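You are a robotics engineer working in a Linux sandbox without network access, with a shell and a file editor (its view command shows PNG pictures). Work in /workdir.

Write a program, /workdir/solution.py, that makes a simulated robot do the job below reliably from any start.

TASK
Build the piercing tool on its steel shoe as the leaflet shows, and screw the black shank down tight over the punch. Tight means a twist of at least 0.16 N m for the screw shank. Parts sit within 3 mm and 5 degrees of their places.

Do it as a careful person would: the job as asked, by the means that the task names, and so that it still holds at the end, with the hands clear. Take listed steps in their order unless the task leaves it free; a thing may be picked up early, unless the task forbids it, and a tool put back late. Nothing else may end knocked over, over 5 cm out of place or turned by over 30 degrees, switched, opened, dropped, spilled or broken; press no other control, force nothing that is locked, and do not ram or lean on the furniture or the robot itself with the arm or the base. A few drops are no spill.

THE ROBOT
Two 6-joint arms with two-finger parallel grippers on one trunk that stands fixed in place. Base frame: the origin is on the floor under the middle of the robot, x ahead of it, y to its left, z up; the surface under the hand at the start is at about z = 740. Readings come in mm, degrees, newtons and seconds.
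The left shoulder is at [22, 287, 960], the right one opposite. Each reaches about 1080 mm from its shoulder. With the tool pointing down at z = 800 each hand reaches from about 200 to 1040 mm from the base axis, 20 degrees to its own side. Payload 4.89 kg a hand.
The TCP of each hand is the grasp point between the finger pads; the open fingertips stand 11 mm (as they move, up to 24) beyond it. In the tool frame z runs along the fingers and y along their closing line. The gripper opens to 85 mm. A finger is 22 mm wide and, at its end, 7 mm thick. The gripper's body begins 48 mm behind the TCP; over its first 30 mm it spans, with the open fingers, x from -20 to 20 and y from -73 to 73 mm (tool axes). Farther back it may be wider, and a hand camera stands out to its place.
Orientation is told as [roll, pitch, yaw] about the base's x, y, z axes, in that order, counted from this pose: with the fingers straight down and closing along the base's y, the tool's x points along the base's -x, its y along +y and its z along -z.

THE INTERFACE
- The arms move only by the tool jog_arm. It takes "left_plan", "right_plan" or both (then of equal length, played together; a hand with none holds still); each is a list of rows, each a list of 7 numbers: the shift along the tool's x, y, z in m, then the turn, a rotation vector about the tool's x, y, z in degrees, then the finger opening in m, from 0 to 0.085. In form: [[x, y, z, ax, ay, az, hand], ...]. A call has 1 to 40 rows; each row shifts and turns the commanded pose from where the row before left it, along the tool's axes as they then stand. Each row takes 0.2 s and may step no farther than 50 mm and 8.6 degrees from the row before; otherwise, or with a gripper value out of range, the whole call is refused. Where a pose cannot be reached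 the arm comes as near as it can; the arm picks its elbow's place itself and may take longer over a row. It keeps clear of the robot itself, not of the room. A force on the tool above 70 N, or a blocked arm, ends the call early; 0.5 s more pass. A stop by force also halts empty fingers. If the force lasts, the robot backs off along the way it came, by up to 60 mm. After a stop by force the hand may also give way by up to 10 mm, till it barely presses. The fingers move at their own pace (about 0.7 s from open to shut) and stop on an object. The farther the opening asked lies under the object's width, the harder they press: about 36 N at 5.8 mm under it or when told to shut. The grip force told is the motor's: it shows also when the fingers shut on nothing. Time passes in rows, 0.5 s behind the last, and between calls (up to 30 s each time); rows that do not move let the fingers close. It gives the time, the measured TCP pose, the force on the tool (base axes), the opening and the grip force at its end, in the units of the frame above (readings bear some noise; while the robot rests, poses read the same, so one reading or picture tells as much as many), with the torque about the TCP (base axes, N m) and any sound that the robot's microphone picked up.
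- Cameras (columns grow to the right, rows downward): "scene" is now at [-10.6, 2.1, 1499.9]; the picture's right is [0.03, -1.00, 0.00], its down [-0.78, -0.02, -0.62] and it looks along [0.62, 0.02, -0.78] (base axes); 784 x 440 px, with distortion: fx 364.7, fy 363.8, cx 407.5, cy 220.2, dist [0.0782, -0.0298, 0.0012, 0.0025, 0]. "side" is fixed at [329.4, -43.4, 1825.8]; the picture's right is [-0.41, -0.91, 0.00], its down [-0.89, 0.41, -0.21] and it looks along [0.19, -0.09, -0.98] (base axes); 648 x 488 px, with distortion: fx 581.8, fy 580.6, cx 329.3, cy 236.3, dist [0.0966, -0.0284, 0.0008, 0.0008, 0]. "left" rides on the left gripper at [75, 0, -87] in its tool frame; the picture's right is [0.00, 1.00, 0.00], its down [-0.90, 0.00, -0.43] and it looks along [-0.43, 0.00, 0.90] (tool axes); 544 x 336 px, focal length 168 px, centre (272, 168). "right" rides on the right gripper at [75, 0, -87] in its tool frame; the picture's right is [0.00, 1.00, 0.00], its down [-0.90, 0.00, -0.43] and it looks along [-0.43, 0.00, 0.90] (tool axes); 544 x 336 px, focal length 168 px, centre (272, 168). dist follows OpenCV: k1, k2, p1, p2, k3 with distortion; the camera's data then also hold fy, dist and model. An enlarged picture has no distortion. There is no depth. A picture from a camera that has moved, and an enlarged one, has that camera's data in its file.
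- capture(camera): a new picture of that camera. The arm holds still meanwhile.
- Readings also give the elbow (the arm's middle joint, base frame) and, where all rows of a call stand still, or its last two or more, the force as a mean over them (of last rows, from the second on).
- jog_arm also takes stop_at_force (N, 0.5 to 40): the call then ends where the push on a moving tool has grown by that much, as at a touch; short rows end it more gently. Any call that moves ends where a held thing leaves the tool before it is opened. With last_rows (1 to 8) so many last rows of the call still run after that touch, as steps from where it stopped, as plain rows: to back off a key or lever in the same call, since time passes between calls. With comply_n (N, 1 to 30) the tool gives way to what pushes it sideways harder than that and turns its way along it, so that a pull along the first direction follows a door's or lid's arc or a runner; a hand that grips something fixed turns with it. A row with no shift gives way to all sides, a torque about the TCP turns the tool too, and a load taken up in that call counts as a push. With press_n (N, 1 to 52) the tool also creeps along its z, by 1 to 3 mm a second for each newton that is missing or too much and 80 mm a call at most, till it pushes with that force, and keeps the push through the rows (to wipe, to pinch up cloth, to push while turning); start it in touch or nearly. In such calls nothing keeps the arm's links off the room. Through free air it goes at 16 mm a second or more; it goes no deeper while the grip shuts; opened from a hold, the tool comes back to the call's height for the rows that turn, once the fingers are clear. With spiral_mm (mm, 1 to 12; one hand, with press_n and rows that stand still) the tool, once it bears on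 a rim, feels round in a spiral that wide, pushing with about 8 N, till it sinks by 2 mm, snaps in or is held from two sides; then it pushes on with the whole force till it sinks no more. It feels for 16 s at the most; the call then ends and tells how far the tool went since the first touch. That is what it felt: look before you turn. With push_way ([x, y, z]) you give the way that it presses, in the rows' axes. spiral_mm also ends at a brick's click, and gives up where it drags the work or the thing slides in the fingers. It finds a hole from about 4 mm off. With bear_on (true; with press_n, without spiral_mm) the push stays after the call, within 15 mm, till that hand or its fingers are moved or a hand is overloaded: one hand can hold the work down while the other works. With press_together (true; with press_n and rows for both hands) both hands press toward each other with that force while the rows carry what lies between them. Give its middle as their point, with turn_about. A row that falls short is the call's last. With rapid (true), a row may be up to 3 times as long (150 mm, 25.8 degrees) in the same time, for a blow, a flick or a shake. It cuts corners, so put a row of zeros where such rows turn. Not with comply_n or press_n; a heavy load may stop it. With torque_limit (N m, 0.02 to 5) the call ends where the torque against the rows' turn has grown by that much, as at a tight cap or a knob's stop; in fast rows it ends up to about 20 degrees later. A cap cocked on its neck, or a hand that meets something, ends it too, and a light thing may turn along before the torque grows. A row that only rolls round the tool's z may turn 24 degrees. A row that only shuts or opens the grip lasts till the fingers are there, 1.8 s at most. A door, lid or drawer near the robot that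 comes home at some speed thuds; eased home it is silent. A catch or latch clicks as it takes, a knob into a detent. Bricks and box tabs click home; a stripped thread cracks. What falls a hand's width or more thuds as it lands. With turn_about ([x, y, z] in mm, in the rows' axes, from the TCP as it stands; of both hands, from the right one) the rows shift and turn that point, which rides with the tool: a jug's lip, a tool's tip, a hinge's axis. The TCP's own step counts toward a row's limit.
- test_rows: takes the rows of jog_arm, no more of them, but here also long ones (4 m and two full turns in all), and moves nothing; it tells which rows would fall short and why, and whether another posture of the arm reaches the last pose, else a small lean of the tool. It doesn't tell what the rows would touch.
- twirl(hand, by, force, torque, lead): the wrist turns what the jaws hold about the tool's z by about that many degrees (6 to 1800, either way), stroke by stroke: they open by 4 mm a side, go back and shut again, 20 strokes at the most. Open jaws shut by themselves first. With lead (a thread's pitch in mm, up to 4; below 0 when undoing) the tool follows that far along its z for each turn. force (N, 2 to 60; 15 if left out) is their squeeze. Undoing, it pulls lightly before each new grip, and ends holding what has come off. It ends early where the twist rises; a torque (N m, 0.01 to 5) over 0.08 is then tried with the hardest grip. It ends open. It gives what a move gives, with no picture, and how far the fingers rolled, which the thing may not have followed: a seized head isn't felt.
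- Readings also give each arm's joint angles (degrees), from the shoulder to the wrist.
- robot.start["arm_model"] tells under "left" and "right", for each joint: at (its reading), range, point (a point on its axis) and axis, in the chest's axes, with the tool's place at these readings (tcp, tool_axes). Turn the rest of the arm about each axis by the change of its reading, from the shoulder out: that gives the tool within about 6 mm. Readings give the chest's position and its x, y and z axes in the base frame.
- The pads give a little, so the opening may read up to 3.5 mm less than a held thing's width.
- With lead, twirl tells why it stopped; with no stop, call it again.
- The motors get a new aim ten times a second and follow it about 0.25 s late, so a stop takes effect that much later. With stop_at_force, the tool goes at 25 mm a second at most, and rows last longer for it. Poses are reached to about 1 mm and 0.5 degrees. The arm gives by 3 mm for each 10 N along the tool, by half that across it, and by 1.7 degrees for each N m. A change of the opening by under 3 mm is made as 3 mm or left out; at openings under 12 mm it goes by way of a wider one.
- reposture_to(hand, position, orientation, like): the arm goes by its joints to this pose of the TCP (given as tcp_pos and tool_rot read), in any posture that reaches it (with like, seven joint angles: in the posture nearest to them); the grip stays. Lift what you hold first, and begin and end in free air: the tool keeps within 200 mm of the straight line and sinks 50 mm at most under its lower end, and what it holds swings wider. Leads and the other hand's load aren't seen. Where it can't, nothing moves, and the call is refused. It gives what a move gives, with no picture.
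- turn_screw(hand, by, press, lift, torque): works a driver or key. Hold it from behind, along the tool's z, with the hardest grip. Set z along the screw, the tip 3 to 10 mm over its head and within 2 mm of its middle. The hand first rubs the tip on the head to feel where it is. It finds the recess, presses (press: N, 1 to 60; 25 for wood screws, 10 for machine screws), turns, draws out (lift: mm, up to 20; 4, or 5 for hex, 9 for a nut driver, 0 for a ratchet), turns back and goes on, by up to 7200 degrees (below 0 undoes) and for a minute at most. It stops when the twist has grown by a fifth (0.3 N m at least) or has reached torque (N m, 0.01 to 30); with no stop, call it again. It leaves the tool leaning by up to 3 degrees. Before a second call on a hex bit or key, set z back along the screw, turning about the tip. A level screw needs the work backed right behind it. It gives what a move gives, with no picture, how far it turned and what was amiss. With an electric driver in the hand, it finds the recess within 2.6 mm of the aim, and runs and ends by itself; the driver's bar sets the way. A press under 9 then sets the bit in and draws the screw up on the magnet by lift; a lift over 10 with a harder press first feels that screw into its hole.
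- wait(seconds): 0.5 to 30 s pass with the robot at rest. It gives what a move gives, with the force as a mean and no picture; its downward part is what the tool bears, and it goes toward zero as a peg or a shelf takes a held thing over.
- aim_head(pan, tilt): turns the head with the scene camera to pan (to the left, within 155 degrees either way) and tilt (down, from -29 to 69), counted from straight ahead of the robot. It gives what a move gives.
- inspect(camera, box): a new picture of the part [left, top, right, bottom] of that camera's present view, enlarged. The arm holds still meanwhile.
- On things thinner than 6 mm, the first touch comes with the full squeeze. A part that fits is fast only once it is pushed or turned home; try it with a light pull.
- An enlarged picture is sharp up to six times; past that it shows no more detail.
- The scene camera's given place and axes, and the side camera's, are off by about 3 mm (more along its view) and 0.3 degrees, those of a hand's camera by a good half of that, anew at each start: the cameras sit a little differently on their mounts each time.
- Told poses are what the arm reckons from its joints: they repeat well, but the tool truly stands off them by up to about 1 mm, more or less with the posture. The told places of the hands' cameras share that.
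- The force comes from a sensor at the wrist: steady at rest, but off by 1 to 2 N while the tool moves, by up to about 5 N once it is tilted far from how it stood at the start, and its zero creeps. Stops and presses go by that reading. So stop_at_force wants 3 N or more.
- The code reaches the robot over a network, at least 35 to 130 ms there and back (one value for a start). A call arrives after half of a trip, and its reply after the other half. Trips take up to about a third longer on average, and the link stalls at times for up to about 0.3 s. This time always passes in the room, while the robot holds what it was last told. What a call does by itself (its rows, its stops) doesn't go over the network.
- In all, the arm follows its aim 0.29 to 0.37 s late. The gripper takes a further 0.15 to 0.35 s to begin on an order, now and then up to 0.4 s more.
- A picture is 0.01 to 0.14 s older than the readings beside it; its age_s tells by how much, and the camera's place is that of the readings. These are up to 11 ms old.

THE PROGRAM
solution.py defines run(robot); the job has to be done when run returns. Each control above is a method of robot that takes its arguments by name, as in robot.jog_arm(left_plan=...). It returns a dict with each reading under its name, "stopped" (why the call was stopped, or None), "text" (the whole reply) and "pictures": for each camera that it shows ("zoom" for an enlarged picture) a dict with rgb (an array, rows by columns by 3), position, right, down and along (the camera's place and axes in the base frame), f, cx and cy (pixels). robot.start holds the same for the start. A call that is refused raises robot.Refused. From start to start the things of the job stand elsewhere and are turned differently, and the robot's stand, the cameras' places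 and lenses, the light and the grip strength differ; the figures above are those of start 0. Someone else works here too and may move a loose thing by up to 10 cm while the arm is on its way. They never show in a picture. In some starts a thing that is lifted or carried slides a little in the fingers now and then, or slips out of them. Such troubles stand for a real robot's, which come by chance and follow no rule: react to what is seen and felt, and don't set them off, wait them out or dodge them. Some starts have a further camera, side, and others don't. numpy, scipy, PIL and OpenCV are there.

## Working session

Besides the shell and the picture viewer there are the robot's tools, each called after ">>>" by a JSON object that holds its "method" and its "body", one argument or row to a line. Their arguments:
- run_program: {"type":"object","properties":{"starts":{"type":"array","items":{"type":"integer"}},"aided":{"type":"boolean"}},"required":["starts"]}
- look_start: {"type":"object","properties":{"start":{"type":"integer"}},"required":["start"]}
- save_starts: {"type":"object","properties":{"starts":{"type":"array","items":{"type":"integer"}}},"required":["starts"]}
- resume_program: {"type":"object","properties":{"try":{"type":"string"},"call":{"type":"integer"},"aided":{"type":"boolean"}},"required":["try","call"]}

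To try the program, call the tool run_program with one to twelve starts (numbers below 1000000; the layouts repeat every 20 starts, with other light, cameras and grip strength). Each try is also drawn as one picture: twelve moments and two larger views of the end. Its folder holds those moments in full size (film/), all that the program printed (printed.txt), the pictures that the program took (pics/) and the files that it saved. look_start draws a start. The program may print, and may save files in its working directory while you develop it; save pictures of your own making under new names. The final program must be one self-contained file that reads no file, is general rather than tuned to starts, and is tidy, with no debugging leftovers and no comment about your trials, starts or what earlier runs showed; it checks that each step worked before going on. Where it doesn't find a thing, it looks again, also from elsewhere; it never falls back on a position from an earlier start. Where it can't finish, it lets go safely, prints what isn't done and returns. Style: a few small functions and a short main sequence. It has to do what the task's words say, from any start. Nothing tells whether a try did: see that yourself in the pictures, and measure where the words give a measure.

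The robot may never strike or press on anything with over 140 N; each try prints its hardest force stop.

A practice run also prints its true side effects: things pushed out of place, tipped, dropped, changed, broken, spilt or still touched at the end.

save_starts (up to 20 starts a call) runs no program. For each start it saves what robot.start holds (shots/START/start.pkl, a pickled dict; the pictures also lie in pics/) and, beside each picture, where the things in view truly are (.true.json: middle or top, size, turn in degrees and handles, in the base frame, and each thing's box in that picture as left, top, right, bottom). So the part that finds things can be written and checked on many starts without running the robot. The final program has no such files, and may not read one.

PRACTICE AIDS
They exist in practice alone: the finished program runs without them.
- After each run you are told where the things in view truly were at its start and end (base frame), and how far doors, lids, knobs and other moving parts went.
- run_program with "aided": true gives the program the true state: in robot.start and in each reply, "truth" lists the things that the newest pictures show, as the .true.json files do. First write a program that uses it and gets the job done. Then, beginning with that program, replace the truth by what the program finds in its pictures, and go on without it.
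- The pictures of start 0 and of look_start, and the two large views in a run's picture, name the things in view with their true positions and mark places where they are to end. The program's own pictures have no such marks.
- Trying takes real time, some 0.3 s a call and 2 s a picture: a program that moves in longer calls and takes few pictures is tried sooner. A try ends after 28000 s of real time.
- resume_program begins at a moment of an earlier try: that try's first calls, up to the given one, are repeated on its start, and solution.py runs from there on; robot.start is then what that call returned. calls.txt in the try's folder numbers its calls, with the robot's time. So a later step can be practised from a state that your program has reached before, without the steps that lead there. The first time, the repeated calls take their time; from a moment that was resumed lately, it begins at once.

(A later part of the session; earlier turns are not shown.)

```bash
cd /workdir; sed -n 1,640p solution.py
```

```text
"""Builds the piercing tool on its steel shoe and screws the shank down tight.

Lengths are in mm, angles in degrees, poses are 4 x 4 matrices in the base frame.
A hand's frame has z up along the fingers, y along their closing line and the camera at -x.
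"""
import itertools
from collections import Counter

import cv2
import numpy as np
from numpy.lib.stride_tricks import sliding_window_view
from numpy.linalg import inv, norm
from scipy.ndimage import map_coordinates, maximum_filter
from scipy.optimize import minimize
from scipy.spatial import KDTree
from scipy.spatial.transform import Rotation

TABLE = 740.0


# ---------------------------------------------------------------- poses

def pose(x=0.0, y=0.0, z=0.0, yaw=0.0, pitch=0.0, roll=0.0):
    T = np.eye(4)
    if yaw or pitch or roll:
        T[:3, :3] = Rotation.from_euler("ZYX", [yaw, pitch, roll], degrees=True).as_matrix()
    T[:3, 3] = x, y, z
    return T


def numbers(T):
    """The x, y, z, yaw, pitch and roll of a pose."""
    return np.r_[T[:3, 3], Rotation.from_matrix(T[:3, :3]).as_euler("ZYX", degrees=True)]


def carry(T, points):
    return points @ T[:3, :3].T + T[:3, 3]


def raised(T, height):
    return pose(z=height) @ T


def tilt(T):
    return np.degrees(np.arccos(np.clip(T[2, 2], -1, 1)))


def grid(*spans, step=2.0):
    """Points a step apart that reach up to these spans to either side of the origin."""
    return np.array(list(itertools.product(*[np.arange(-(n // step), n // step + 1) * step for n in spans])))


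def bearing(vector):
    return np.degrees(np.arctan2(vector[1], vector[0]))


# ---------------------------------------------------------------- parts

def ring(r, z, x=0.0, y=0.0):
    """An edge is a row of points, each followed by its step along the edge."""
    a = np.linspace(0, 2 * np.pi, int(16 + 2 * r), endpoint=False)
    u, v = r * np.cos(a), r * np.sin(a)
    return np.c_[x + u, y + v, z + 0 * a, -v * a[1], u * a[1], 0 * a]


def line(a, b):
    points = np.linspace(a, b, int(12 + norm(np.subtract(b, a)) / 6))
    return np.c_[points[1:-1], np.diff(points[1:], axis=0)]


def bore(r, z, x=0.0, y=0.0):
    """The chamfered mouth of a hole, in the underside (z = 0) or in the top."""
    return np.r_[ring(r + 1, z, x, y), ring(r, z - np.sign(z - 1), x, y)]


def outline(x, y, z):
    corners = [(x, y, z), (-x, y, z), (-x, -y, z), (x, -y, z)]
    return np.vstack([line(corners[i - 1], corners[i]) for i in range(4)])


# colours: least and most log(red / blue), and most log(brightness / that of the surroundings)
STEEL, BLACK, BLUE, GOLD, ANY = (-.35, .65, 9), (-.4, .6, -.25), (-9, -.3, 9), (.4, 9, 9), (-9, 9, 9)


class Shape:
    """A thing as it stands upright, with its foot at the origin.

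    marks: its edges; hull: points on its surface; depth: how far below its top it is gripped;
    hold: how far above its foot it is gripped to stand it up; laid: its tilt as it is laid out.
    """
    flat, two_way, lying = False, False, 0

    def __init__(self, height, marks, surface, colour=STEEL, depth=0, hold=15, laid=0):
        self.height, self.mid, self.marks = height, np.array([0, 0, height / 2]), np.vstack(marks)
        self.hull = np.vstack([self.marks[:, :3], surface])
        self.colour, self.depth, self.hold, self.laid = colour, depth, hold, laid
        self.radius = norm(self.hull - self.mid, axis=1).max()

    def resting(self, turn):
        """Its pose on the plane z = 0, with its middle over the origin."""
        T = turn @ pose(*-self.mid)
        return raised(T, -carry(T, self.hull)[:, 2].min())

    def edges(self, eye):
        """The edges and outlines that show from an eye in its own frame."""
        return self.marks


class Round(Shape):
    """A stack of cylinders (radius, from, to); lying is its tilt when it lies, core the axis of the thickest."""

    def __init__(self, height, stack, marks, lying=90, **more):
        hoops = [ring(r, z)[:, :3] for r, a, b in stack for z in np.linspace(a, b, int(b - a) // 8 + 2)]
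        super().__init__(height, marks, np.vstack(hoops), **more)
        self.stack, self.lying, self.two_way = stack, lying, len(stack) == 1
        self.core = np.array([(0, 0, z) for z in np.arange(*max(stack)[1:])])

    def turns(self, fineness, as_laid=False):
        """Its attitudes, in steps that move its far ends by about that many mm."""
        step, most = np.degrees(fineness / self.radius), 90 if self.two_way else 180
        pitches = [self.laid] if as_laid else np.linspace(0, most, int(most / step) + 2)
        return [pose(yaw=yaw, pitch=pitch) for pitch in pitches
                for yaw in np.arange(0, 360, step / (abs(np.sin(np.radians(pitch))) + 1e-9))]

    def edges(self, eye):
        edges = [self.marks]
        for r, z0, z1 in self.stack:
            edges += [ring(r, z0), ring(r, z1)]
            if norm(eye[:2]) > r:
                for a in np.radians(bearing(eye)) + np.arccos(r / norm(eye[:2])) * np.array([-1, 1]):
                    edges.append(line(*[(r * np.cos(a), r * np.sin(a), z) for z in (z0, z1)]))
        edges = np.vstack(edges)
        sight = eye - edges[:, :3]
        rays = edges[:, :3] + np.geomspace(1, 50, 12)[:, None, None] * sight / norm(sight, axis=1)[:, None]
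        radius, z = np.hypot(rays[..., 0], rays[..., 1]), rays[..., 2]
        hidden = np.any([(radius < r - .1) & (z > z0) & (z < z1) for r, z0, z1 in self.stack], axis=(0, 1))
        return edges[~hidden]


class Slab(Shape):
    """A box that reaches x and y to either side, with bores (radius, x, y), and more edges above and below."""
    flat = True

    def __init__(self, x, y, height, bores, above=(), below=(), **more):
        self.half, self.bores, self.two_way = np.array([x, y]), bores, not above
        self.rims = [outline(x, y, z) for z in (0, height)]
        holes = [[bore(r, z, *place) for r, *place in bores] for z in (0, height)]
        self.underside = np.vstack([self.rims[0], *holes[0], *below])
        self.corners = np.vstack([line((a, b, 0), (a, b, height)) for a in (-x, x) for b in (-y, y)])
        surface = np.r_[grid(x, y, 0, step=12) + (0, 0, height), self.rims[0][:, :3]]
        super().__init__(height, [self.rims[1], *holes[1], *above], surface, **more)

    def contains(self, points):
        """Which of these points lie well within its material."""
        in_bores = np.any([norm(points[:, :2] - place, axis=1) < r + 3 for r, *place in self.bores], 0)
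        return (abs(points - self.mid) < np.r_[self.half, self.height / 2] - 3).all(1) & ~in_bores

    def turns(self, fineness, as_laid=False):
        step = np.degrees(fineness / self.radius)
        rolls = np.arange(0, 180 if self.two_way else 360, 90 / round(9 / step))
        leans = [(0, 0)] if as_laid else itertools.product(np.linspace(0, 90, int(30 / step) + 1), rolls)
        return [pose(0, 0, 0, yaw, pitch, roll) for pitch, roll in leans
                for yaw in np.arange(0, 360, step / max(.3, np.cos(np.radians(pitch))))]

    def edges(self, eye):
        facing = np.cross(eye - self.rims[0][:, :3], self.rims[0][:, 3:])[:, 2] > 70
        edges = [self.underside if eye[2] < -20 else self.rims[0][facing],
                 self.marks if eye[2] > self.height + 20 else self.rims[1][facing]]
        if abs(eye[2]) < norm(eye) / 3:
            edges.append(self.corners[(self.corners[:, :2] * eye[:2] > self.half ** 2).any(1)])
        return np.vstack(edges)


SHAPES = {
    "leaflet": Shape(0, [line((0, -210, 0), (0, 210, 0))] + [line((0, y, 0), (30, y, 60)) for y in (-210, 210)],
                     [(x, y, 2 * x) for x in range(0, 140, 7) for y in range(-210, 211, 6)]),
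    "shoe": Slab(49.5, 87.5, 25, [(13.85, 0, 0), (8.25, 0, 55), (8.25, 0, -55), (5.25, 31, -26)]),
    "block": Slab(90.5, 27.5, 30, [(8.6, -63, 0), (8.6, -21, 0), (4.6, 21, 0), (5.6, 63, 0)], colour=ANY),
    "stripper": Slab(69.5, 18.5, 12, [(8.4, -55, 0), (8.4, 55, 0), (4.5, 0, 0)], depth=9.5),
    "plate": Slab(73.5, 21.5, 14, [(11.25, -55, 0), (11.25, 55, 0)], [ring(12.5, 21), ring(11.5, 22), bore(4.25, 22)],
                  [bore(4.25, 0)], depth=11.5),
    "pin": Round(30, [(5, .8, 29.2)], [ring(4.2, 0), ring(4.2, 30)], colour=BLACK, depth=11),
    "button": Round(24, [(13.5, .8, 23.2)], [ring(12.7, 0), ring(12.7, 24), bore(4.25, 0), bore(4.25, 24)], depth=11),
    "pillar": Round(113, [(8, 1.5, 111.5)], [ring(6.5, 0), ring(6.5, 113)], depth=26, hold=53),
    "spring": Round(32, [(15, 0, 32)], [ring(8.5, 0), ring(8.5, 32)], colour=BLUE, depth=18, hold=17),
    "bush": Round(23, [(11, .8, 13), (15, 13, 22.2)], [ring(10.2, 0), ring(14.2, 23), bore(8.3, 0), bore(8.3, 23)],
                  colour=GOLD, depth=9, hold=17),
    "punch": Round(74, [(4, .5, 62), (7, 62, 73.2)], [ring(6.2, 74)], 87, colour=GOLD, depth=11, hold=63),
    "shank": Round(48, [(18, 1, 21), (12.5, 22, 46)], [ring(10.5, 48), ring(12.5, 0)], 102,
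                   colour=BLACK, depth=40, hold=16, laid=102.1),
}


class Thing:
    """A shape at a pose; below the height rim it is hidden in a hole."""

    def __init__(self, kind, T, rim=0.0):
        self.kind, self.shape, self.T, self.rim = kind, SHAPES[kind], T, rim
        self.mid = carry(T, self.shape.mid)

    def at(self, T):
        return Thing(self.kind, T, self.rim)

    def shifted(self, by):
        return self.at(pose(*by) @ self.T)

    def hull(self):
        return carry(self.T, self.shape.hull)

    def edges(self, view):
        edges = self.shape.edges(carry(inv(self.T), view.eye))
        return edges[carry(self.T, edges[:, :3])[:, 2] > self.rim]

    def distance(self, other):
        """How far their middles are apart, and up to 10 mm more for how their axes differ."""
        a, b = self.T[:3, 2], other.T[:3, 2]
        return norm(self.mid - other.mid) + 5 * min(norm(a - b), norm(a + b) if self.shape.two_way else 2)

    def alike(self):
        """Its poses that look the same; of a round thing that leans, those in which its y axis is level."""
        ways = [self.T, self.T @ pose(z=self.shape.height, pitch=180)][:1 + self.shape.two_way]
        if self.shape.flat or abs(self.T[2, 2]) > .995:
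            return [self.at(T @ pose(yaw=yaw)) for T in ways for yaw in range(0, 360, 180 if self.shape.flat else 15)]
        return [self.at(T @ pose(yaw=bearing(T[2]) + yaw)) for T in ways for yaw in (0, 180)]


# ---------------------------------------------------------------- vision

# starting offsets for fits with many degrees of freedom
SCATTER = np.random.default_rng(0).uniform(-1, 1, (3000, 6)) * np.linspace(0, 1, 3000)[:, None] ** .25


def edge_strength(tensor, du, dv):
    """How much more the picture changes across the direction (du, dv) than along it."""
    a, b, c = tensor
    across = np.maximum(a * dv * dv - 2 * b * du * dv + c * du * du, 0)
    along = np.maximum(a + c - across, 0)
    return np.log((np.sqrt(across) + .012) / (np.sqrt(along) + .012))


def sample(image, uv):
    u, v = np.rint(uv).astype(int).clip(0, np.subtract(image.shape[1::-1], 1)).T
    return image[v, u]


class View:
    """A picture and its pinhole camera; fix corrects the camera's told pose."""

    def __init__(self, picture, fix=np.eye(4)):
        self.rgb, self.f = picture["rgb"], picture["f"]
        self.centre = np.array([picture["cx"], picture["cy"]]) - .5
        self.told, self.tensors = np.eye(4), {}
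        self.told[:3] = np.transpose([picture[key] for key in ("right", "down", "along", "position")])
        self.correct(fix)

    def correct(self, fix):
        T = self.told @ fix
        self.axes, self.eye = T[:3, :3], T[:3, 3]

    def pixels(self, points):
        local = (points - self.eye) @ self.axes
        return local[..., :2] / local[..., 2:] * self.f + self.centre

    def project(self, edges, T):
        """Pixels, directions and shares in the whole length of edges, for one pose or for many."""
        turn, shift = np.swapaxes(T[..., :3, :3], -1, -2), T[..., None, :3, 3]
        uv = self.pixels(edges[:, :3] @ turn + shift)
        way = np.moveaxis(self.pixels((edges[:, :3] + edges[:, 3:]) @ turn + shift) - uv, -1, 0)
        length = np.hypot(*way)
        return np.moveaxis(uv, -1, 0), way / length, length / length.sum(-1, keepdims=True)

    def tensor(self, blur):
        """Products of gradients; stressing hue and sharpness keeps shadows and highlights out of them."""
        if blur not in self.tensors:
            image = np.log(self.rgb.astype(np.float32) + 20)
            image = 3 * image - 2 * image.mean(2, keepdims=True)
            image = cv2.GaussianBlur(image, (0, 0), blur) - cv2.GaussianBlur(image, (0, 0), 3 * blur)
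            gu, gv = (cv2.Sobel(image, -1, *order) * blur / 8 for order in ((1, 0), (0, 1)))
            self.tensors[blur] = [(gu * gu).mean(2), (gu * gv).mean(2), (gv * gv).mean(2)]
        return self.tensors[blur]

    def strengths(self, uv, way, blur):
        """About 0 for each edge point that the picture does not show, and 1 to 2 for the others."""
        return edge_strength([map_coordinates(layer, uv[::-1], order=1) for layer in self.tensor(blur)], *way)

    def support(self, edges, T, blur):
        uv, way, share = self.project(edges, T)
        return (self.strengths(uv, way, blur) * share).sum(-1)

    def score(self, thing, blur=1.0, mask=None):
        """The share of a thing's edges that show: halfway from its mean to that in the weakest direction."""
        (uv, way, share), ways = self.project(thing.edges(self), thing.T), np.arange(6) * np.pi / 6
        weights = share * (np.c_[np.cos(ways), np.sin(ways)] @ way) ** 2
        kept = weights if mask is None else weights * sample(mask, uv.T)
        shown = kept @ np.tanh(self.strengths(uv, way, blur))
        whole = np.maximum(kept.sum(1), .8 * weights.sum(1) + 1e-9)
        return (shown.sum() / whole.sum() + (shown / whole).min()) / 2

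    def has_colour(self, thing):
        uv = self.pixels(carry(thing.T, thing.edges(self)[:, :3]))
        *inner, outer = (sample(self.rgb, k * uv + (1 - k) * uv.mean(0)) for k in (.4, .6, .8, 1.7))
        inside, outside = np.log(np.mean(inner, (0, 1)) + 5), np.log(np.median(outer, 0) + 5)
        bluest, reddest, lightest = thing.shape.colour
        return bluest < inside[0] - inside[2] < reddest and (inside - outside).mean() < lightest


def fit(views, thing, span, pivot=None, stiff=0.0):
    """Moves a thing onto its edges in the pictures; gives it with its score.

    span: how far it may go in x, y, z, yaw, pitch and roll of the pivot's frame.
    """
    pivot = pose(*thing.mid) if pivot is None else pivot
    free = np.flatnonzero(span)
    span, rest = np.take(span, free), inv(pivot) @ thing.T

    def moved(offsets):
        full = np.zeros((len(offsets), 6))
        full[:, free] = offsets
        D = np.tile(np.eye(4), (len(full), 1, 1))
        D[:, :3, :3], D[:, :3, 3] = Rotation.from_euler("ZYX", full[:, 3:], degrees=True).as_matrix(), full[:, :3]
        return pivot @ D @ rest

    def costs(offsets, edges, blur):
< truncated lines 324-344 >
...e."""

    def __init__(self, views, low, high):
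        eye, corner = views[0].eye, np.subtract(low, 200)
        x, y = np.mgrid[corner[0]:high[0] + 250, corner[1]:high[1] + 200]
        rgba = np.zeros((*x.shape, 4), np.uint8)
        for view in views:
            uv = view.pixels(np.dstack([x, y, np.full(x.shape, TABLE)])).astype(np.float32)
            cv2.remap(cv2.cvtColor(view.rgb, cv2.COLOR_RGB2RGBA), uv, None, cv2.INTER_LINEAR, rgba,
                      cv2.BORDER_TRANSPARENT)
        cy, cx = eye[:2] - corner + .5
        super().__init__(dict(rgb=rgba[..., :3], f=eye[2] - TABLE, cx=cx, cy=cy, position=eye,
                              right=(0, 1, 0), down=(1, 0, 0), along=(0, 0, -1)))
        self.low, self.high, self.open = low, high, np.ones(x.shape, np.uint8)
        self.layers = np.tanh([edge_strength(self.tensor(1.6), np.cos(a), np.sin(a))
                               for a in np.arange(12, dtype=np.float32) * np.pi / 12])
        self.keep(cv2.erode(rgba[..., 3] // 255, np.ones((9, 9))))

    def keep(self, mask):
        """Leaves only the edges within a mask to be searched."""
        self.open *= mask
        self.layers *= mask

    def keep_changes(self, before):
        """Leaves only what differs from an earlier map, or was hidden there."""
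        now, then = (cv2.GaussianBlur(np.log(m.rgb.astype(np.float32) + 20), (0, 0), 1.5) for m in (self, before))
        changed = (abs(now - then).max(2) > .08) | (before.open == 0)
        self.keep(cv2.dilate(changed.astype(np.uint8), np.ones((7, 7))))

    def hide(self, *things):
        """Leaves out the edges that these things account for."""
        mask = np.ones_like(self.open)
        for thing in things:
            if thing.shape.flat:
                for u, v in self.project(thing.edges(self), thing.T)[0].T.astype(int):
                    cv2.circle(mask, (u, v), 3, 0, -1)
            else:
                border = cv2.convexHull(self.pixels(thing.hull()).astype(np.int32))
                cv2.fillConvexPoly(mask, border, 0)
                cv2.polylines(mask, [border], True, 0, 3)
        self.keep(mask)

    def busiest(self):
        """The places where most edges are left, as points a little over the table."""
        edges = cv2.GaussianBlur(self.layers.max(0).clip(0) ** 2, (0, 0), 10)
        peaks = np.argwhere((edges == maximum_filter(edges, 60)) & (edges > .015))
        peaks = sorted(peaks, key=lambda peak: -edges[tuple(peak)])
        return [self.eye[:2] + (peak - self.centre[::-1]) * (1 - 15 / self.f) for peak in peaks]

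    def matcher(self, point, shifts):
        """A function that tells how well a thing at this point matches when it is moved by each of the shifts."""
        steps = np.rint(self.pixels(point + shifts) - self.pixels(point)).astype(int)[:, ::-1]
        first = steps.min(0)
        windows = sliding_window_view(self.layers, np.ptp(steps, axis=0) + 1, axis=(1, 2))[..., ::2, ::2]

        def matches(thing):
            uv, way, share = self.project(thing.edges(self), thing.T)
            (u, v), (du, dv) = np.take([uv, way], np.searchsorted(np.cumsum(share), np.arange(.01, 1, .02)), -1)
            way = np.rint(np.arctan2(dv, du) * 12 / np.pi).astype(int) % 12
            corner = np.clip(np.rint([v, u]).T.astype(int) + first, 0, np.subtract(windows.shape[1:3], 1))
            return windows[(way, *corner.T)].mean(0)[tuple((steps - first).T // 2)]
        return matches


def slid(thing, shift, depth):
    """A thing shifted, and leaned so that it keeps its look from an eye that far above it."""
    hull = thing.hull() - thing.mid
    lean = np.eye(4)
    lean[:3, :3] = Rotation.align_vectors(hull - hull[:, 2:] * shift * (1, 1, 0) / depth, hull)[0].as_matrix()
    return thing.at(pose(*thing.mid + shift) @ lean @ pose(*-thing.mid) @ thing.T)


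def search(charts, kind, places, shifts, may_lean=False):
    """Likely poses of a kind of thing; each place is a point near its middle, and the turns it may have there."""
    found = []
    for point, turns in places:
        matchers = [chart.matcher(point, shifts) for chart in charts]
        for turn in turns:
            thing = Thing(kind, pose(*point) @ turn @ pose(*-SHAPES[kind].mid))
            scores = sum(matches(thing) for matches in matchers)
            found.append((scores.max(), thing, shifts[scores.argmax()]))
    found = [slid(thing, shift, charts[0].eye[2] - thing.mid[2]) if may_lean else thing.shifted(shift)
             for _, thing, shift in sorted(found, key=lambda entry: -entry[0])[:500]]
    return sorted(found, key=lambda thing: -sum(chart.score(thing, 1.6, chart.open) for chart in charts))


def scan(chart, kind):
    """Likely poses of a kind of thing that lies anywhere on a map as it is laid out."""
    shape = SHAPES[kind]
    level = TABLE + carry(shape.resting(pose(pitch=shape.laid)), shape.mid)[2]
    points = itertools.product(*[np.arange(a + 40, b + 30, 80) for a, b in zip(chart.low, chart.high)], [level])
    turns = shape.turns(3.5, as_laid=True)
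    return search([chart], kind, [(np.array(point), turns) for point in points], grid(40, 40, 0))


# ---------------------------------------------------------------- arms

class Trouble(Exception):
    """Something did not work, but may when it is tried again."""


class Lost(Trouble):
    """A part is nowhere to be seen."""


def look(robot, camera, points, fix=np.eye(4)):
    """An enlarged picture of the place where these points are."""
    whole = View(robot.capture(camera=camera)["pictures"][camera])
    uv = whole.pixels(np.asarray(points, float))
    size = np.array(whole.rgb.shape[1::-1])
    box = np.r_[np.clip(uv.min(0) - 4, 0, size - 20), np.clip(uv.max(0) + 4, 20, size)]
    return View(robot.inspect(camera=camera, box=box.astype(int).tolist())["pictures"]["zoom"], fix)


def fingertips(gap):
    """How far the fingertips stand beyond the TCP at this opening."""
    return np.sqrt(57.5 ** 2 - (gap / 2 - 5.5) ** 2) - 33


def clearance(hand, gap, points):
    """The room between points and a hand that comes down along its fingers."""
    x, y, z = carry(inv(hand), points).T
    g, tip = gap / 2, -fingertips(gap)
    boxes = [(-11, 11, g, g + 7.5, tip - 1), (-11, 11, g, g + 15, tip + 8), (-20, 20, g, g + 31, tip + 35),
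             (-20, 20, 0, 73, 45), (-45, 45, 0, 73, 75), (-100, -44, 0, 30, 62)]
    return min(np.hypot(x - x.clip(x0, x1), abs(y) - abs(y).clip(y0, y1))[z > z0].min(initial=99)
               for x0, x1, y0, y1, z0 in boxes)


class Arm:
    """One arm: T is its hand's pose, gap the opening asked for, and shoe the shoe's pose as this arm reckons it."""
    FLIP = np.array([-1, 1, -1])  # from the hand's frame to the tool's
    UNDERSIDE = np.array([(0, y, -25) for y in (-35, 0, 35)]
                         + [(x, y, 45) for x in (-85, -40, 0, 30) for y in (-55, 0, 55)])

    def __init__(self, robot, side):
        self.robot, self.side, self.sign = robot, side, 1 if side == "left" else -1
        self.base = np.add(robot.start["chest position"], robot.start["arm_model"][side]["point"][0])[:2]
        self.door, self.home = pose(500, 450 * self.sign, 1060), pose(450, 850 * self.sign, 1080, 30 * self.sign)
        self.gap, self.fix, self.shoe = 60, np.eye(4), None
        self.read(robot.start)

    def read(self, reply):
        self.T = pose(*reply[self.side + "_tcp_pos"], *reply[self.side + "_tool_rot"][::-1])
        self.width = reply[self.side + "_grip_width"]
        return reply.get("stopped")

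    def way(self, goals, step, turn=7):
        """Poses a step apart, from where the hand is through these goals."""
        ends, way = [numbers(T) for T in (self.T, *goals)], []
        for a, b in zip(ends, ends[1:]):
            count = int(max(norm((b - a)[:3]) / step, norm((b - a)[3:]) / turn)) + 1
            way += [pose(*stop) for stop in np.linspace(a, b, count + 1)[1:]]
        return way

    def plan(self, way):
        """The robot's rows for these poses."""
        steps = np.array([inv(a) @ b for a, b in zip([self.T, *way], way)])
        turns = Rotation.from_matrix(steps[:, :3, :3]).as_rotvec(degrees=True)
        rows = np.c_[steps[:, :3, 3] * self.FLIP / 1000, turns * self.FLIP, [self.gap / 1000] * len(way)]
        return {self.side + "_plan": rows.tolist()}

    def move(self, *goals, step=45, **options):
        """Goes through these poses, or as near to each as the arm can; tells whether nothing stopped it."""
        stops = self.way(goals, step)
        while stops:
            way = self.way(stops, step + .1, 7.1) + stops[-1:]
            reply = self.robot.jog_arm(**self.plan(way[:40]), **options)
            if self.read(reply):
                return False
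            if len(way) <= 40 and "out of reach" not in reply["text"]:
                break
            del stops[:1 + np.argmin([norm(numbers(stop) - numbers(self.T)) for stop in stops])]
        return True

    def park(self):
        for _ in range(3):
            if norm((self.T - self.home)[:3, 3]) < 20:
                return
            self.move(raised(self.T, max(20, 920 - self.T[2, 3])), self.door, self.home)
        raise Trouble(f"the {self.side} arm cannot be drawn back")

    def fingers(self, gap):
        self.gap = gap
        self.read(self.robot.jog_arm(**self.plan([self.T])))

    def reaches(self, *goals):
        return "every row is in reach" in self.robot.test_rows(**self.plan(self.way(goals, 2000, 60)))["text"]

    def feel(self):
        """Presses down lightly and feels round in a spiral until the held part sinks."""
        down = (-self.T[2, :3] * self.FLIP).tolist()
        self.read(self.robot.jog_arm(**self.plan([self.T] * 5), press_n=10, spiral_mm=4, push_way=down))

    def twirl(self, way, torque):
        """Screws what is between the fingers down (way 1) or up (-1); tells why that ended."""
        for _ in range(4):
            if stopped := self.read(self.robot.twirl(hand=self.side, by=1400 * way, torque=torque, lead=2 * way)):
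                return stopped
        return ""

    def look_at(self, thing, margin=12):
        corners = itertools.product((-margin, margin), (-margin, margin), (0,))
        hull = thing.hull()
        return look(self.robot, self.side, np.vstack([hull[hull[:, 2] > thing.rim] + c for c in corners]), self.fix)


# ---------------------------------------------------------------- grasps

LEAN = 62  # the hand's pitch when it stands a part up


class Grasp:
    """A hand at a point of a part; with the hand at that pitch, the part is turned as in rest and can be put down."""

    def __init__(self, part, floor, point, pitch=0, rest=np.eye(4)):
        self.part, self.rest, self.gap = part, rest, 0
        self.width = np.ptp(carry(rest, part.shape.hull)[:, 1])
        from_top = abs(pitch) < 20 and tilt(rest) == 0
        self.is_direct = from_top and not point[0]
        frame = part.T @ pose(*point) @ inv(rest) @ pose(pitch=pitch)
        sag, roll, upright, z = frame[2]
        height, beyond = z - floor(frame[:3, 3]) - 1.5, 0 if from_top else 10
        self.is_sound = height > beyond / 4 and upright > .45 and sag < .67 and abs(roll) < .55
        beyond = min(beyond, (height - 11 * abs(sag) - (self.width / 2 + 7) * abs(roll)) / max(upright, .1))
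        self.hand = frame @ pose(z=fingertips(self.width) - beyond)
        self.held = inv(self.hand) @ part.T

    def bites(self):
        """Whether the pads cover enough of a round part's thickest stretch."""
        x, _, z = carry(self.held, self.part.shape.core).T
        return ((abs(x) < 11) & (z > 1.5 - fingertips(self.width))).sum() > 3

    def before(self, distance):
        """The hand's pose that far short of the part."""
        return self.hand @ pose(z=carry(self.held, self.part.shape.hull)[:, 2].max() + distance)


def grasps(part, floor):
    """Groups of ways to grip a part: from its top, so as to stand it up, and so as to turn it or move it."""
    shape, ways = part.shape, part.alike()

    def group(points, pitch, rests=(np.eye(4),)):
        every = (Grasp(way, floor, point, pitch, rest) for way in ways for point in points for rest in rests)
        return [grasp for grasp in every if grasp.is_sound and (shape.flat or grasp.bites())]

    top = shape.height - shape.depth
    sideways = [pose(yaw=yaw, pitch=pitch) for yaw in (-90, 90) for pitch in (-90, 90)]
    for pitch in (0, -15):
        yield group([(0, 0, top)], pitch)
    for x in (20, 40) if shape.flat else ():
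        yield group([(-x, 0, top), (x, 0, top)], 0)
    yield group([(0, 0, shape.hold)], LEAN)
    if shape.flat:
        yield group([shape.mid], LEAN, [pose(pitch=-90)])
        yield group([(0, 0, shape.hull[:, 2].max() / 2)], LEAN, sideways)
        return
    along = np.arange(shape.core[0, 2] - 5, shape.core[-1, 2] + 6, 6)
    for places, pitch in itertools.product(([shape.hold], along), (0, 28, -28, LEAN)):
        yield group([(0, 0, z) for z in places], pitch, [pose(pitch=-shape.lying), pose(pitch=shape.lying)])
    if shape.height < 70:
        yield group([(0, y, shape.height / 2) for y in (0, -8, 8)], 0, sideways)


# ---------------------------------------------------------------- the bench

class Bench:
    """What stands where, and the two arms, of which one works while the other is parked.

    fixed: the shoe, the leaflet and the seated parts; loose: the parts that wait, as far as they are known.
    """

    def __init__(self, robot):
        self.robot, self.arms, self.arm = robot, [Arm(robot, "left"), Arm(robot, "right")], None
        self.fixed, self.loose, self.grasp, self.first_map = [], [], None, None
        self.offset = np.zeros(3)  # from where the head sees things to where the hands do
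        self.in_vain = []  # the parts reached for since the fingers last closed on one
        self.in_doubt = False  # whether a part has missed its seat since the shoe was last measured

    def missing(self):
        return KIT - Counter(thing.kind for thing in self.fixed + self.loose)

    def is_near(self, point):
        """Whether a point lies in this job's part of the table, clear of the wall, the leaflet and the other kits."""
        shoe, leaflet = self.fixed[:2]
        x, y = point[:2] - shoe.mid[:2]
        behind, aside, _ = carry(inv(leaflet.T), (*point[:2], TABLE))
        return -370 < x < 270 and -420 < y < 550 and (behind < 10 or abs(aside) > 230)

    def is_new(self, thing, *views):
        """Whether a match may be a part of this kit that is not yet known."""
        known, hull = self.fixed + self.loose, thing.hull()
        sunk = (other.shape.contains(carry(inv(other.T), hull)).mean() for other in known if other.shape.flat)
        return (self.is_near(thing.mid) and any(view.has_colour(thing) for view in views)
                and all(thing.distance(other) > 7 for other in known if other.kind == thing.kind)
                and sum(thing.distance(other) < 15 for other in self.in_vain) < 3 and max(sunk) < .2)
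```

```bash
cd /workdir; sed -n 640,1000p solution.py
```

```text
    def points(self, but=None):
        return np.vstack([np.zeros((0, 3))] + [thing.hull() for thing in self.fixed + self.loose if thing is not but])

    def floor(self, point, margin=5):
        """The height of the table, or of a flat thing, under a point."""
        tops = [thing.T[2, 3] + thing.shape.height for thing in self.fixed + self.loose
                if thing.shape.flat and all(abs(carry(inv(thing.T), point)[:2]) < thing.shape.half + margin)]
        return max([TABLE] + [top for top in tops if top < point[2]])

    def nearest(self, *points):
        """The arms, the handier one for these points first."""
        return sorted(self.arms, key=lambda arm: max(norm(p[:2] - arm.base) for p in points) - 60 * (arm is self.arm))

    def use(self, arm):
        """Brings in this arm, or none, and parks the rest."""
        for other in self.arms:
            if other is not arm:
                other.park()
        if arm not in (self.arm, None):
            arm.move(arm.door)
        self.arm = arm

    def travel(self, goal):
        """Takes the hand, with what it holds, over whatever is in the way."""
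        arm, heights = self.arm, np.full((200, 300), TABLE)
        body = arm.UNDERSIDE
        if self.grasp:
            body = np.r_[body, carry(self.grasp.held, self.grasp.part.shape.hull)]

        def cells(points):
            return tuple((points[:, :2] / 10 + (50, 150)).astype(int).T)

        def lowest(T):
            points = carry(T, body)
            return T[2, 3] + (heights[cells(points)] - points[:, 2]).max() + 25

        points = self.points()
        np.maximum.at(heights, cells(points), points[:, 2])
        heights = maximum_filter(heights, 7)
        step = 28 if self.grasp else 45
        a, b = numbers(arm.T), numbers(goal)
        way = np.linspace(a, b, int(max(norm((b - a)[:2]) / step, norm((b - a)[3:]) / 7)) + 2)
        z = np.array([lowest(pose(*stop)) for stop in way]).clip(min(a[2], b[2]) if self.grasp else way[:, 2])
        z[0], z[-1] = max(z[0], a[2]), max(z[-1], b[2])
        way[:, 2] = np.minimum(np.maximum.accumulate(z), np.maximum.accumulate(z[::-1])[::-1])
        if not arm.move(*[pose(*stop) for stop in way], goal, step=step + 1):
            raise Trouble("the arm was stopped on its way")
        if norm((arm.T - goal)[:3, 3]) > 3:
            arm.move(goal, step=10)

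    def choose(self, options, hands, gap, least, rise=40, but=None):
        """Of options with these hand poses, the one in reach that leaves the most room and the wrist at ease."""
        points, rated = self.points(but), []
        for option, hand in zip(options, hands):
            out = hand[:2, 3] - self.arm.base
            yaw, room = numbers(hand)[3], clearance(hand, gap, points)
            if room >= least and abs(yaw) < 166:
                rated.append((abs(yaw - bearing(out) * (norm(out) > 850)) / 1000 - min(room, 10), option, hand))
        rated.sort(key=lambda entry: entry[0])
        return next((option for _, option, hand in rated if self.arm.reaches(raised(hand, rise), hand)), None)


# ---------------------------------------------------------------- finding things

KIT = Counter(block=1, plate=1, stripper=1, spring=2, bush=2, button=1, shank=1, pillar=2, punch=1, pin=1)
SLOTS = {"pillar": ((-63, -21, 21, 63), 6), "punch": ((-21, 21), 6), "pin": ((-63, 63), 20)}  # in the block


def corners(low, high):
    return list(itertools.product(*zip(low, high), (TABLE, TABLE + 60)))


def head_map(bench):
    bench.use(None)
    tiles = [corners((x, y), (x + 370, y + 620)) for x in (250, 590) for y in (-600, -20)]
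    chart = Map([look(bench.robot, "scene", tile) for tile in tiles], (280, -560), (960, 600))
    chart.eye += bench.offset
    return chart


def hand_map(bench, hand, span):
    bench.travel(hand)
    low, high = hand[:2, 3] - span, hand[:2, 3] + span
    return Map([look(bench.robot, bench.arm.side, corners(low, high), bench.arm.fix)], low, high)


def apart(things, distance, count):
    """The first few things that differ by that distance from each other."""
    chosen = []
    for thing in things:
        if len(chosen) < count and all(thing.distance(other) > distance for other in chosen):
            chosen.append(thing)
    return chosen


def in_block(bench, kind):
    """The poses that a kind of part may have in the holes of the block."""
    places, z = SLOTS.get(kind, ((), 0))
    return [Thing(kind, block.T @ pose(x, 0, z), TABLE + 30)
            for block in bench.loose if block.kind == "block" for x in places]


def laid_out(bench, chart, kind):
    """The likeliest pose, and its score, of a part that lies as it is laid out; or nothing."""
    found = in_block(bench, kind) if kind in SLOTS else scan(chart, kind)
    found = apart((thing for thing in found if bench.is_new(thing, chart)), 6, 8)
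    fits = [fit([chart], thing, (3, 3, 0, 0 if thing.rim else 3, 0, 0)) for thing in found]
    scored = [(thing, score if thing.rim else chart.score(thing, 1., chart.open)) for thing, score in fits]
    return sorted(scored, key=lambda pair: -pair[1])[:1]


def take_stock(bench):
    """Notes the parts that plainly lie as they are laid out."""
    chart = bench.first_map = head_map(bench)
    chart.hide(*bench.fixed)
    for kind in bench.missing().elements():
        for thing, score in laid_out(bench, chart, kind):
            if score > (.35 if thing.rim else .5):
                bench.loose.append(thing)
                chart.hide(thing)


def settled(bench, thing):
    """A thing as it would rest on what is under it."""
    pitch = min((0, thing.shape.lying, 180), key=lambda pitch: abs(pitch - tilt(thing.T)))
    turn = pose(yaw=bearing(thing.T[:, 2 if pitch % 180 else 0]), pitch=pitch)
    return thing.at(pose(*thing.mid[:2], bench.floor(thing.mid, 0)) @ thing.shape.resting(turn))


def best_fit(bench, views, likely):
    """The pose near one of these that the views show best, one at rest by preference; or None."""
    turn = max(6, 300 / likely[0].shape.radius)
    fits = [fit(views, thing, (6, 6, 6, *[0 if thing.rim else turn] * 3)) for thing in likely]
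    at_rest = [fit(views, settled(bench, thing), (6, 6, 0, 6, 0, 0)) for thing, _ in fits if not thing.rim]
    for part, score in sorted(fits + [(thing, 1.15 * score) for thing, score in at_rest], key=lambda pair: -pair[1]):
        lowest = min(part.hull(), key=lambda point: point[2])
        is_sunk = lowest[2] < bench.floor((*lowest[:2], part.mid[2]), -8) - 4 and part.shape.flat
        if score > .45 and not is_sunk and bench.is_new(part, *views):
            upright = pose(*part.mid, bearing(part.T[:, 0])) @ pose(*-part.shape.mid)
            return part.at(upright) if tilt(part.T) < (2 if part.shape.flat else 5) else part


def surround(bench, thing):
    """Close views of a thing from three sides."""
    bench.use(bench.nearest(thing.mid)[0])
    for yaw in (100, 0, -100):
        bench.travel(pose(*thing.mid[:2], max(920, thing.hull()[:, 2].max() + 75), yaw))
        yield bench.arm.look_at(thing, 20)


def measure(bench, likely):
    """Looks closely; gives the best fit of these poses of a part, or None."""
    return best_fit(bench, list(surround(bench, likely[0])), likely)


def guesses(bench, charts, place, kind, seat):
    """Likely poses of a part near a place: turned any way, in the block, or stuck over its seat."""
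    shape, known, places = SHAPES[kind], bench.points(), []
    turns = [(turn, carry(shape.resting(turn), shape.mid)[2]) for turn in shape.turns(7 if shape.flat else 5)]
    for tile in place + 45 * np.array([(-1, -1), (-1, 1), (1, -1), (1, 1)]):
        top = min(known[norm(known[:, :2] - tile, axis=1) < 70, 2].max(initial=TABLE), TABLE + 120)
        places += [(np.r_[tile, z], [turn for turn, rise in turns if TABLE - 15 < z - rise < top + 15])
                   for z in np.arange(TABLE + 12, top + shape.radius + 14, 28)]
    found = search(charts, kind, places, grid(44, 44, 14), may_lean=True)
    found = apart((thing for thing in found if thing.hull()[:, 2].min() > TABLE - 12), 8, 16)
    fits = [fit(charts, thing, (3, 3, 3, *[200 / shape.radius] * 3))[0] for thing in found]
    scored = [(thing, np.mean([chart.score(thing, 1., chart.open) for chart in charts])) for thing in fits]
    stuck = [seat.shifted((0, 0, z)) for z in np.arange(0, TABLE + 125 - seat.T[2, 3], 5) if seat.kind == kind]
    scored += [fit(charts, thing, (1.5, 1.5, 3, 0, 0, 0))
               for thing in in_block(bench, kind) + stuck if norm(thing.mid[:2] - place) < 100]
    scored.sort(key=lambda pair: -pair[1])
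    return [thing for thing, score in scored if score > .27 and bench.is_new(thing, *charts)]


def examine(bench, place, seat):
    """Looks down on a place from three sides, and notes the missing parts that are there."""
    bench.use(bench.nearest(place)[0])
    charts = [hand_map(bench, pose(*place, 940, yaw), 100) for yaw in (-100, 0, 100)]
    for kind in bench.missing().elements():
        for chart in charts:
            chart.hide(*bench.fixed, *bench.loose)
        likely = guesses(bench, charts, place, kind, seat)
        for first in apart(likely, 30, 2):
            if part := measure(bench, apart((thing for thing in likely if thing.distance(first) < 30), 4, 6)):
                bench.loose.append(part)
                break


def likely_places(bench):
    """Checks the known parts from the head; gives where to look first for the missing ones."""
    chart = head_map(bench)
    for thing in list(bench.loose):
        if fit([chart], thing, (3, 3, 0, 0, 0, 0))[1] < .35:
            bench.loose.remove(thing)
            bench.loose += filter(None, [measure(bench, [thing])])
    chart.hide(*bench.fixed, *bench.loose)
    seen = [thing.mid[:2] for kind in bench.missing() for thing, score in laid_out(bench, chart, kind) if score > .35]
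    chart.keep_changes(bench.first_map)
    changed = list(filter(bench.is_near, chart.busiest()))
    return changed[:1] + seen + changed[1:2] + [bench.fixed[0].mid[:2] + (50, 0)] + changed[2:4]


def find(bench, seat):
    """A loose part for this seat. Missing parts are sought in likely places, and this one all over the table."""
    def parts():
        return [thing for thing in bench.loose if thing.kind == seat.kind]

    likely, visited = likely_places(bench) if bench.missing() else [], []
    raster = sorted(grid(170, 340, step=170), key=norm) + bench.fixed[0].mid[:2]
    for count, place in enumerate([*likely, *raster - (70, 0), *raster + (15, 85)]):
        if not bench.missing() or count >= len(likely) and parts():
            break
        if all(norm(place - other) > 45 for other in visited):
            visited.append(place)
            examine(bench, place, seat)
    if not parts():
        raise Lost(f"the {seat.kind} is not to be seen")
    return min(parts(), key=lambda part: norm((part.mid - seat.mid)[:2]))


def wide_maps(bench):
    """Maps of the table's middle: from the head, and then from each hand."""
    yield head_map(bench)
    for arm in bench.arms:
        bench.use(arm)
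        yield hand_map(bench, pose(680, 50 * arm.sign, 1060), 200)


def find_shoe(bench):
    """Finds the shoe and the leaflet behind it, and measures the shoe with both hands' cameras."""
    for chart in wide_maps(bench):
        shoe, score = fit([chart], scan(chart, "shoe")[0], (1.5, 1.5, 0, 3, 0, 0))
        if score > .5:
            break
    else:
        raise Trouble("the shoe is not to be seen")
    behind = np.array([shoe.mid[0] + 210, shoe.mid[1], TABLE])
    turns = [pose(yaw=yaw / 2) for yaw in range(-20, 21)]
    leaflet = search([chart], "leaflet", [(behind, turns)], grid(40, 120, 0))[0]
    bench.fixed = [shoe, leaflet]
    for arm in bench.arms[::-1]:
        bench.use(arm)
        calibrate(bench, shoe)
    bench.offset += (bench.arm.shoe - shoe.T)[:3, 3]
    bench.fixed[0] = shoe.at(bench.arm.shoe)


def calibrate(bench, shoe):
    """Measures the shoe, and how the hand's camera truly sits, from three views of the shoe."""
    arm, views = bench.arm, []
    for place in ((0, 0, 130, 0), (0, -25, 80, -80), (0, 25, 80, 80)):
        bench.travel(shoe.T @ pose(*place))
        views.append(arm.look_at(shoe))
        if len(views) == 1:
            shoe, _ = fit(views, shoe, (12, 12, 0, 3, 0, 0))

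    def unpack(q):
        return pose(*q[:3], *q[3:6] / 3), shoe.T @ pose(q[6], q[7], 0, q[8])

    def cost(q, blur):
        fix, T = unpack(q)
        for view in views:
            view.correct(fix)
        return (.002 * q[:3] @ q[:3] + .02 * q[3:6] @ q[3:6]
                - sum(view.support(shoe.shape.marks, T, blur) for view in views))

    q = np.zeros(9)
    for blur in (6., 3., 1.5, 1.):
        q = minimize(cost, q, (blur,), "L-BFGS-B", options={"eps": .01, "maxiter": 40}).x
    if cost(q, 1.) > -3:
        raise Trouble("the shoe is not where it was seen")
    arm.fix, arm.shoe = unpack(q)


def follow_shoe(bench):
    """Measures the shoe anew; if it has been moved, then so has all that is built on it."""
    shoe = bench.fixed[0]
    turns = [pose(yaw=bearing(shoe.T[:, 0]) + yaw) for yaw in range(-30, 31, 2)]
    likely = search([head_map(bench)], "shoe", [(shoe.mid, turns)], grid(110, 110, 0))[0]
    views = list(surround(bench, likely))
    seen, score = fit(views, likely, (6, 6, 0, 3, 0, 0))
    if score > max(.2, 1.5 * np.mean([view.score(shoe.at(bench.arm.shoe)) for view in views])):
        move = seen.T @ inv(bench.arm.shoe)
        bench.fixed = [thing if thing.kind == "leaflet" else thing.at(move @ thing.T) for thing in bench.fixed]
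        for arm in bench.arms:
            arm.shoe = move @ arm.shoe
    bench.in_doubt = False


# ---------------------------------------------------------------- handling

def plan_seat(bench, grasp, seat):
    """The turn of a part in its seat that suits the hand, or None if it cannot go there with this grasp."""
    goals = [seat.T @ pose(yaw=yaw) for yaw in range(0, 360, 180 if seat.shape.flat else 15) if grasp.is_direct]
    return bench.choose(goals, [goal @ inv(grasp.held) for goal in goals], grasp.width + 12, .1, seat.entry + 25)


def plan_grasp(bench, part, seat):
    """The best grasp in reach, or None; if there is one, a grasp that can take the part straight to its seat."""
    found = []
    for least, spare in ((3, 14), (1, 7), (.1, 7)):
        for group in filter(None, grasps(part, bench.floor)):
            gap = group[0].width + spare
            if grasp := bench.choose(group, [grasp.hand for grasp in group], gap, least, but=part):
                grasp.gap = gap
                found.append(grasp)
                if not grasp.is_direct:
                    return found[0]
                if plan_seat(bench, grasp, seat) is not None:
                    return grasp
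    return found[0] if found else None


def approach(bench, part, seat):
    """Brings the open hand before a part and looks at it closely; gives the grasp."""
    arm = bench.arm
    turn = 4 if part.shape.flat else 10 if 30 < tilt(part.T) < 150 else 0
    for _ in range(3):
        grasp = plan_grasp(bench, part, seat)
        if not grasp:
            raise Trouble(f"the {part.kind} cannot be gripped")
        arm.gap = grasp.gap
        bench.travel(grasp.before(50))
        seen, score = fit([arm.look_at(part, 14)], grasp.part, (9, 9, 0, turn, 0, 0))
        bench.loose.remove(part)
        if score < (.45 if part.shape.flat else .3):
            raise Trouble(f"the {part.kind} is not where it was seen")
        grasp.hand = seen.T @ inv(grasp.held)
        if norm(seen.mid - part.mid) < 4:
            break
        bench.loose.append(part := seen)
    else:
        raise Trouble(f"the {part.kind} does not lie still")
    return grasp


def grip(bench, grasp):
    """Goes down over a part, shuts the fingers and checks its width."""
    arm = bench.arm
    arm.move(grasp.before(28))
    if not arm.move(grasp.hand, step=4, stop_at_force=6):
        raise Trouble(f"the fingers met something at the {grasp.part.kind}")
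    arm.fingers(0)
    if abs(arm.width - grasp.width) > 3.5:
        arm.fingers(grasp.gap)
        raise Trouble(f"the fingers did not close on the {grasp.part.kind}")
    x, _, z, _, pitch, _ = numbers(inv(arm.T) @ grasp.hand)
    grasp.held = pose(x, 0, z, 0, pitch) @ grasp.held


def pick(bench, part, seat):
    """Grips and lifts a part; a shank that sits on its thread is unscrewed first."""
    arm, grasp = bench.arm, approach(bench, part, seat)
    grip(bench, grasp)
    bench.in_vain.clear()
    if part.kind == "shank" and norm(part.mid - seat.mid) < 9:
        arm.twirl(-1, torque=.6)
        arm.fingers(0)
    bench.grasp = grasp
    arm.move(raised(arm.T, 30), step=10)
```

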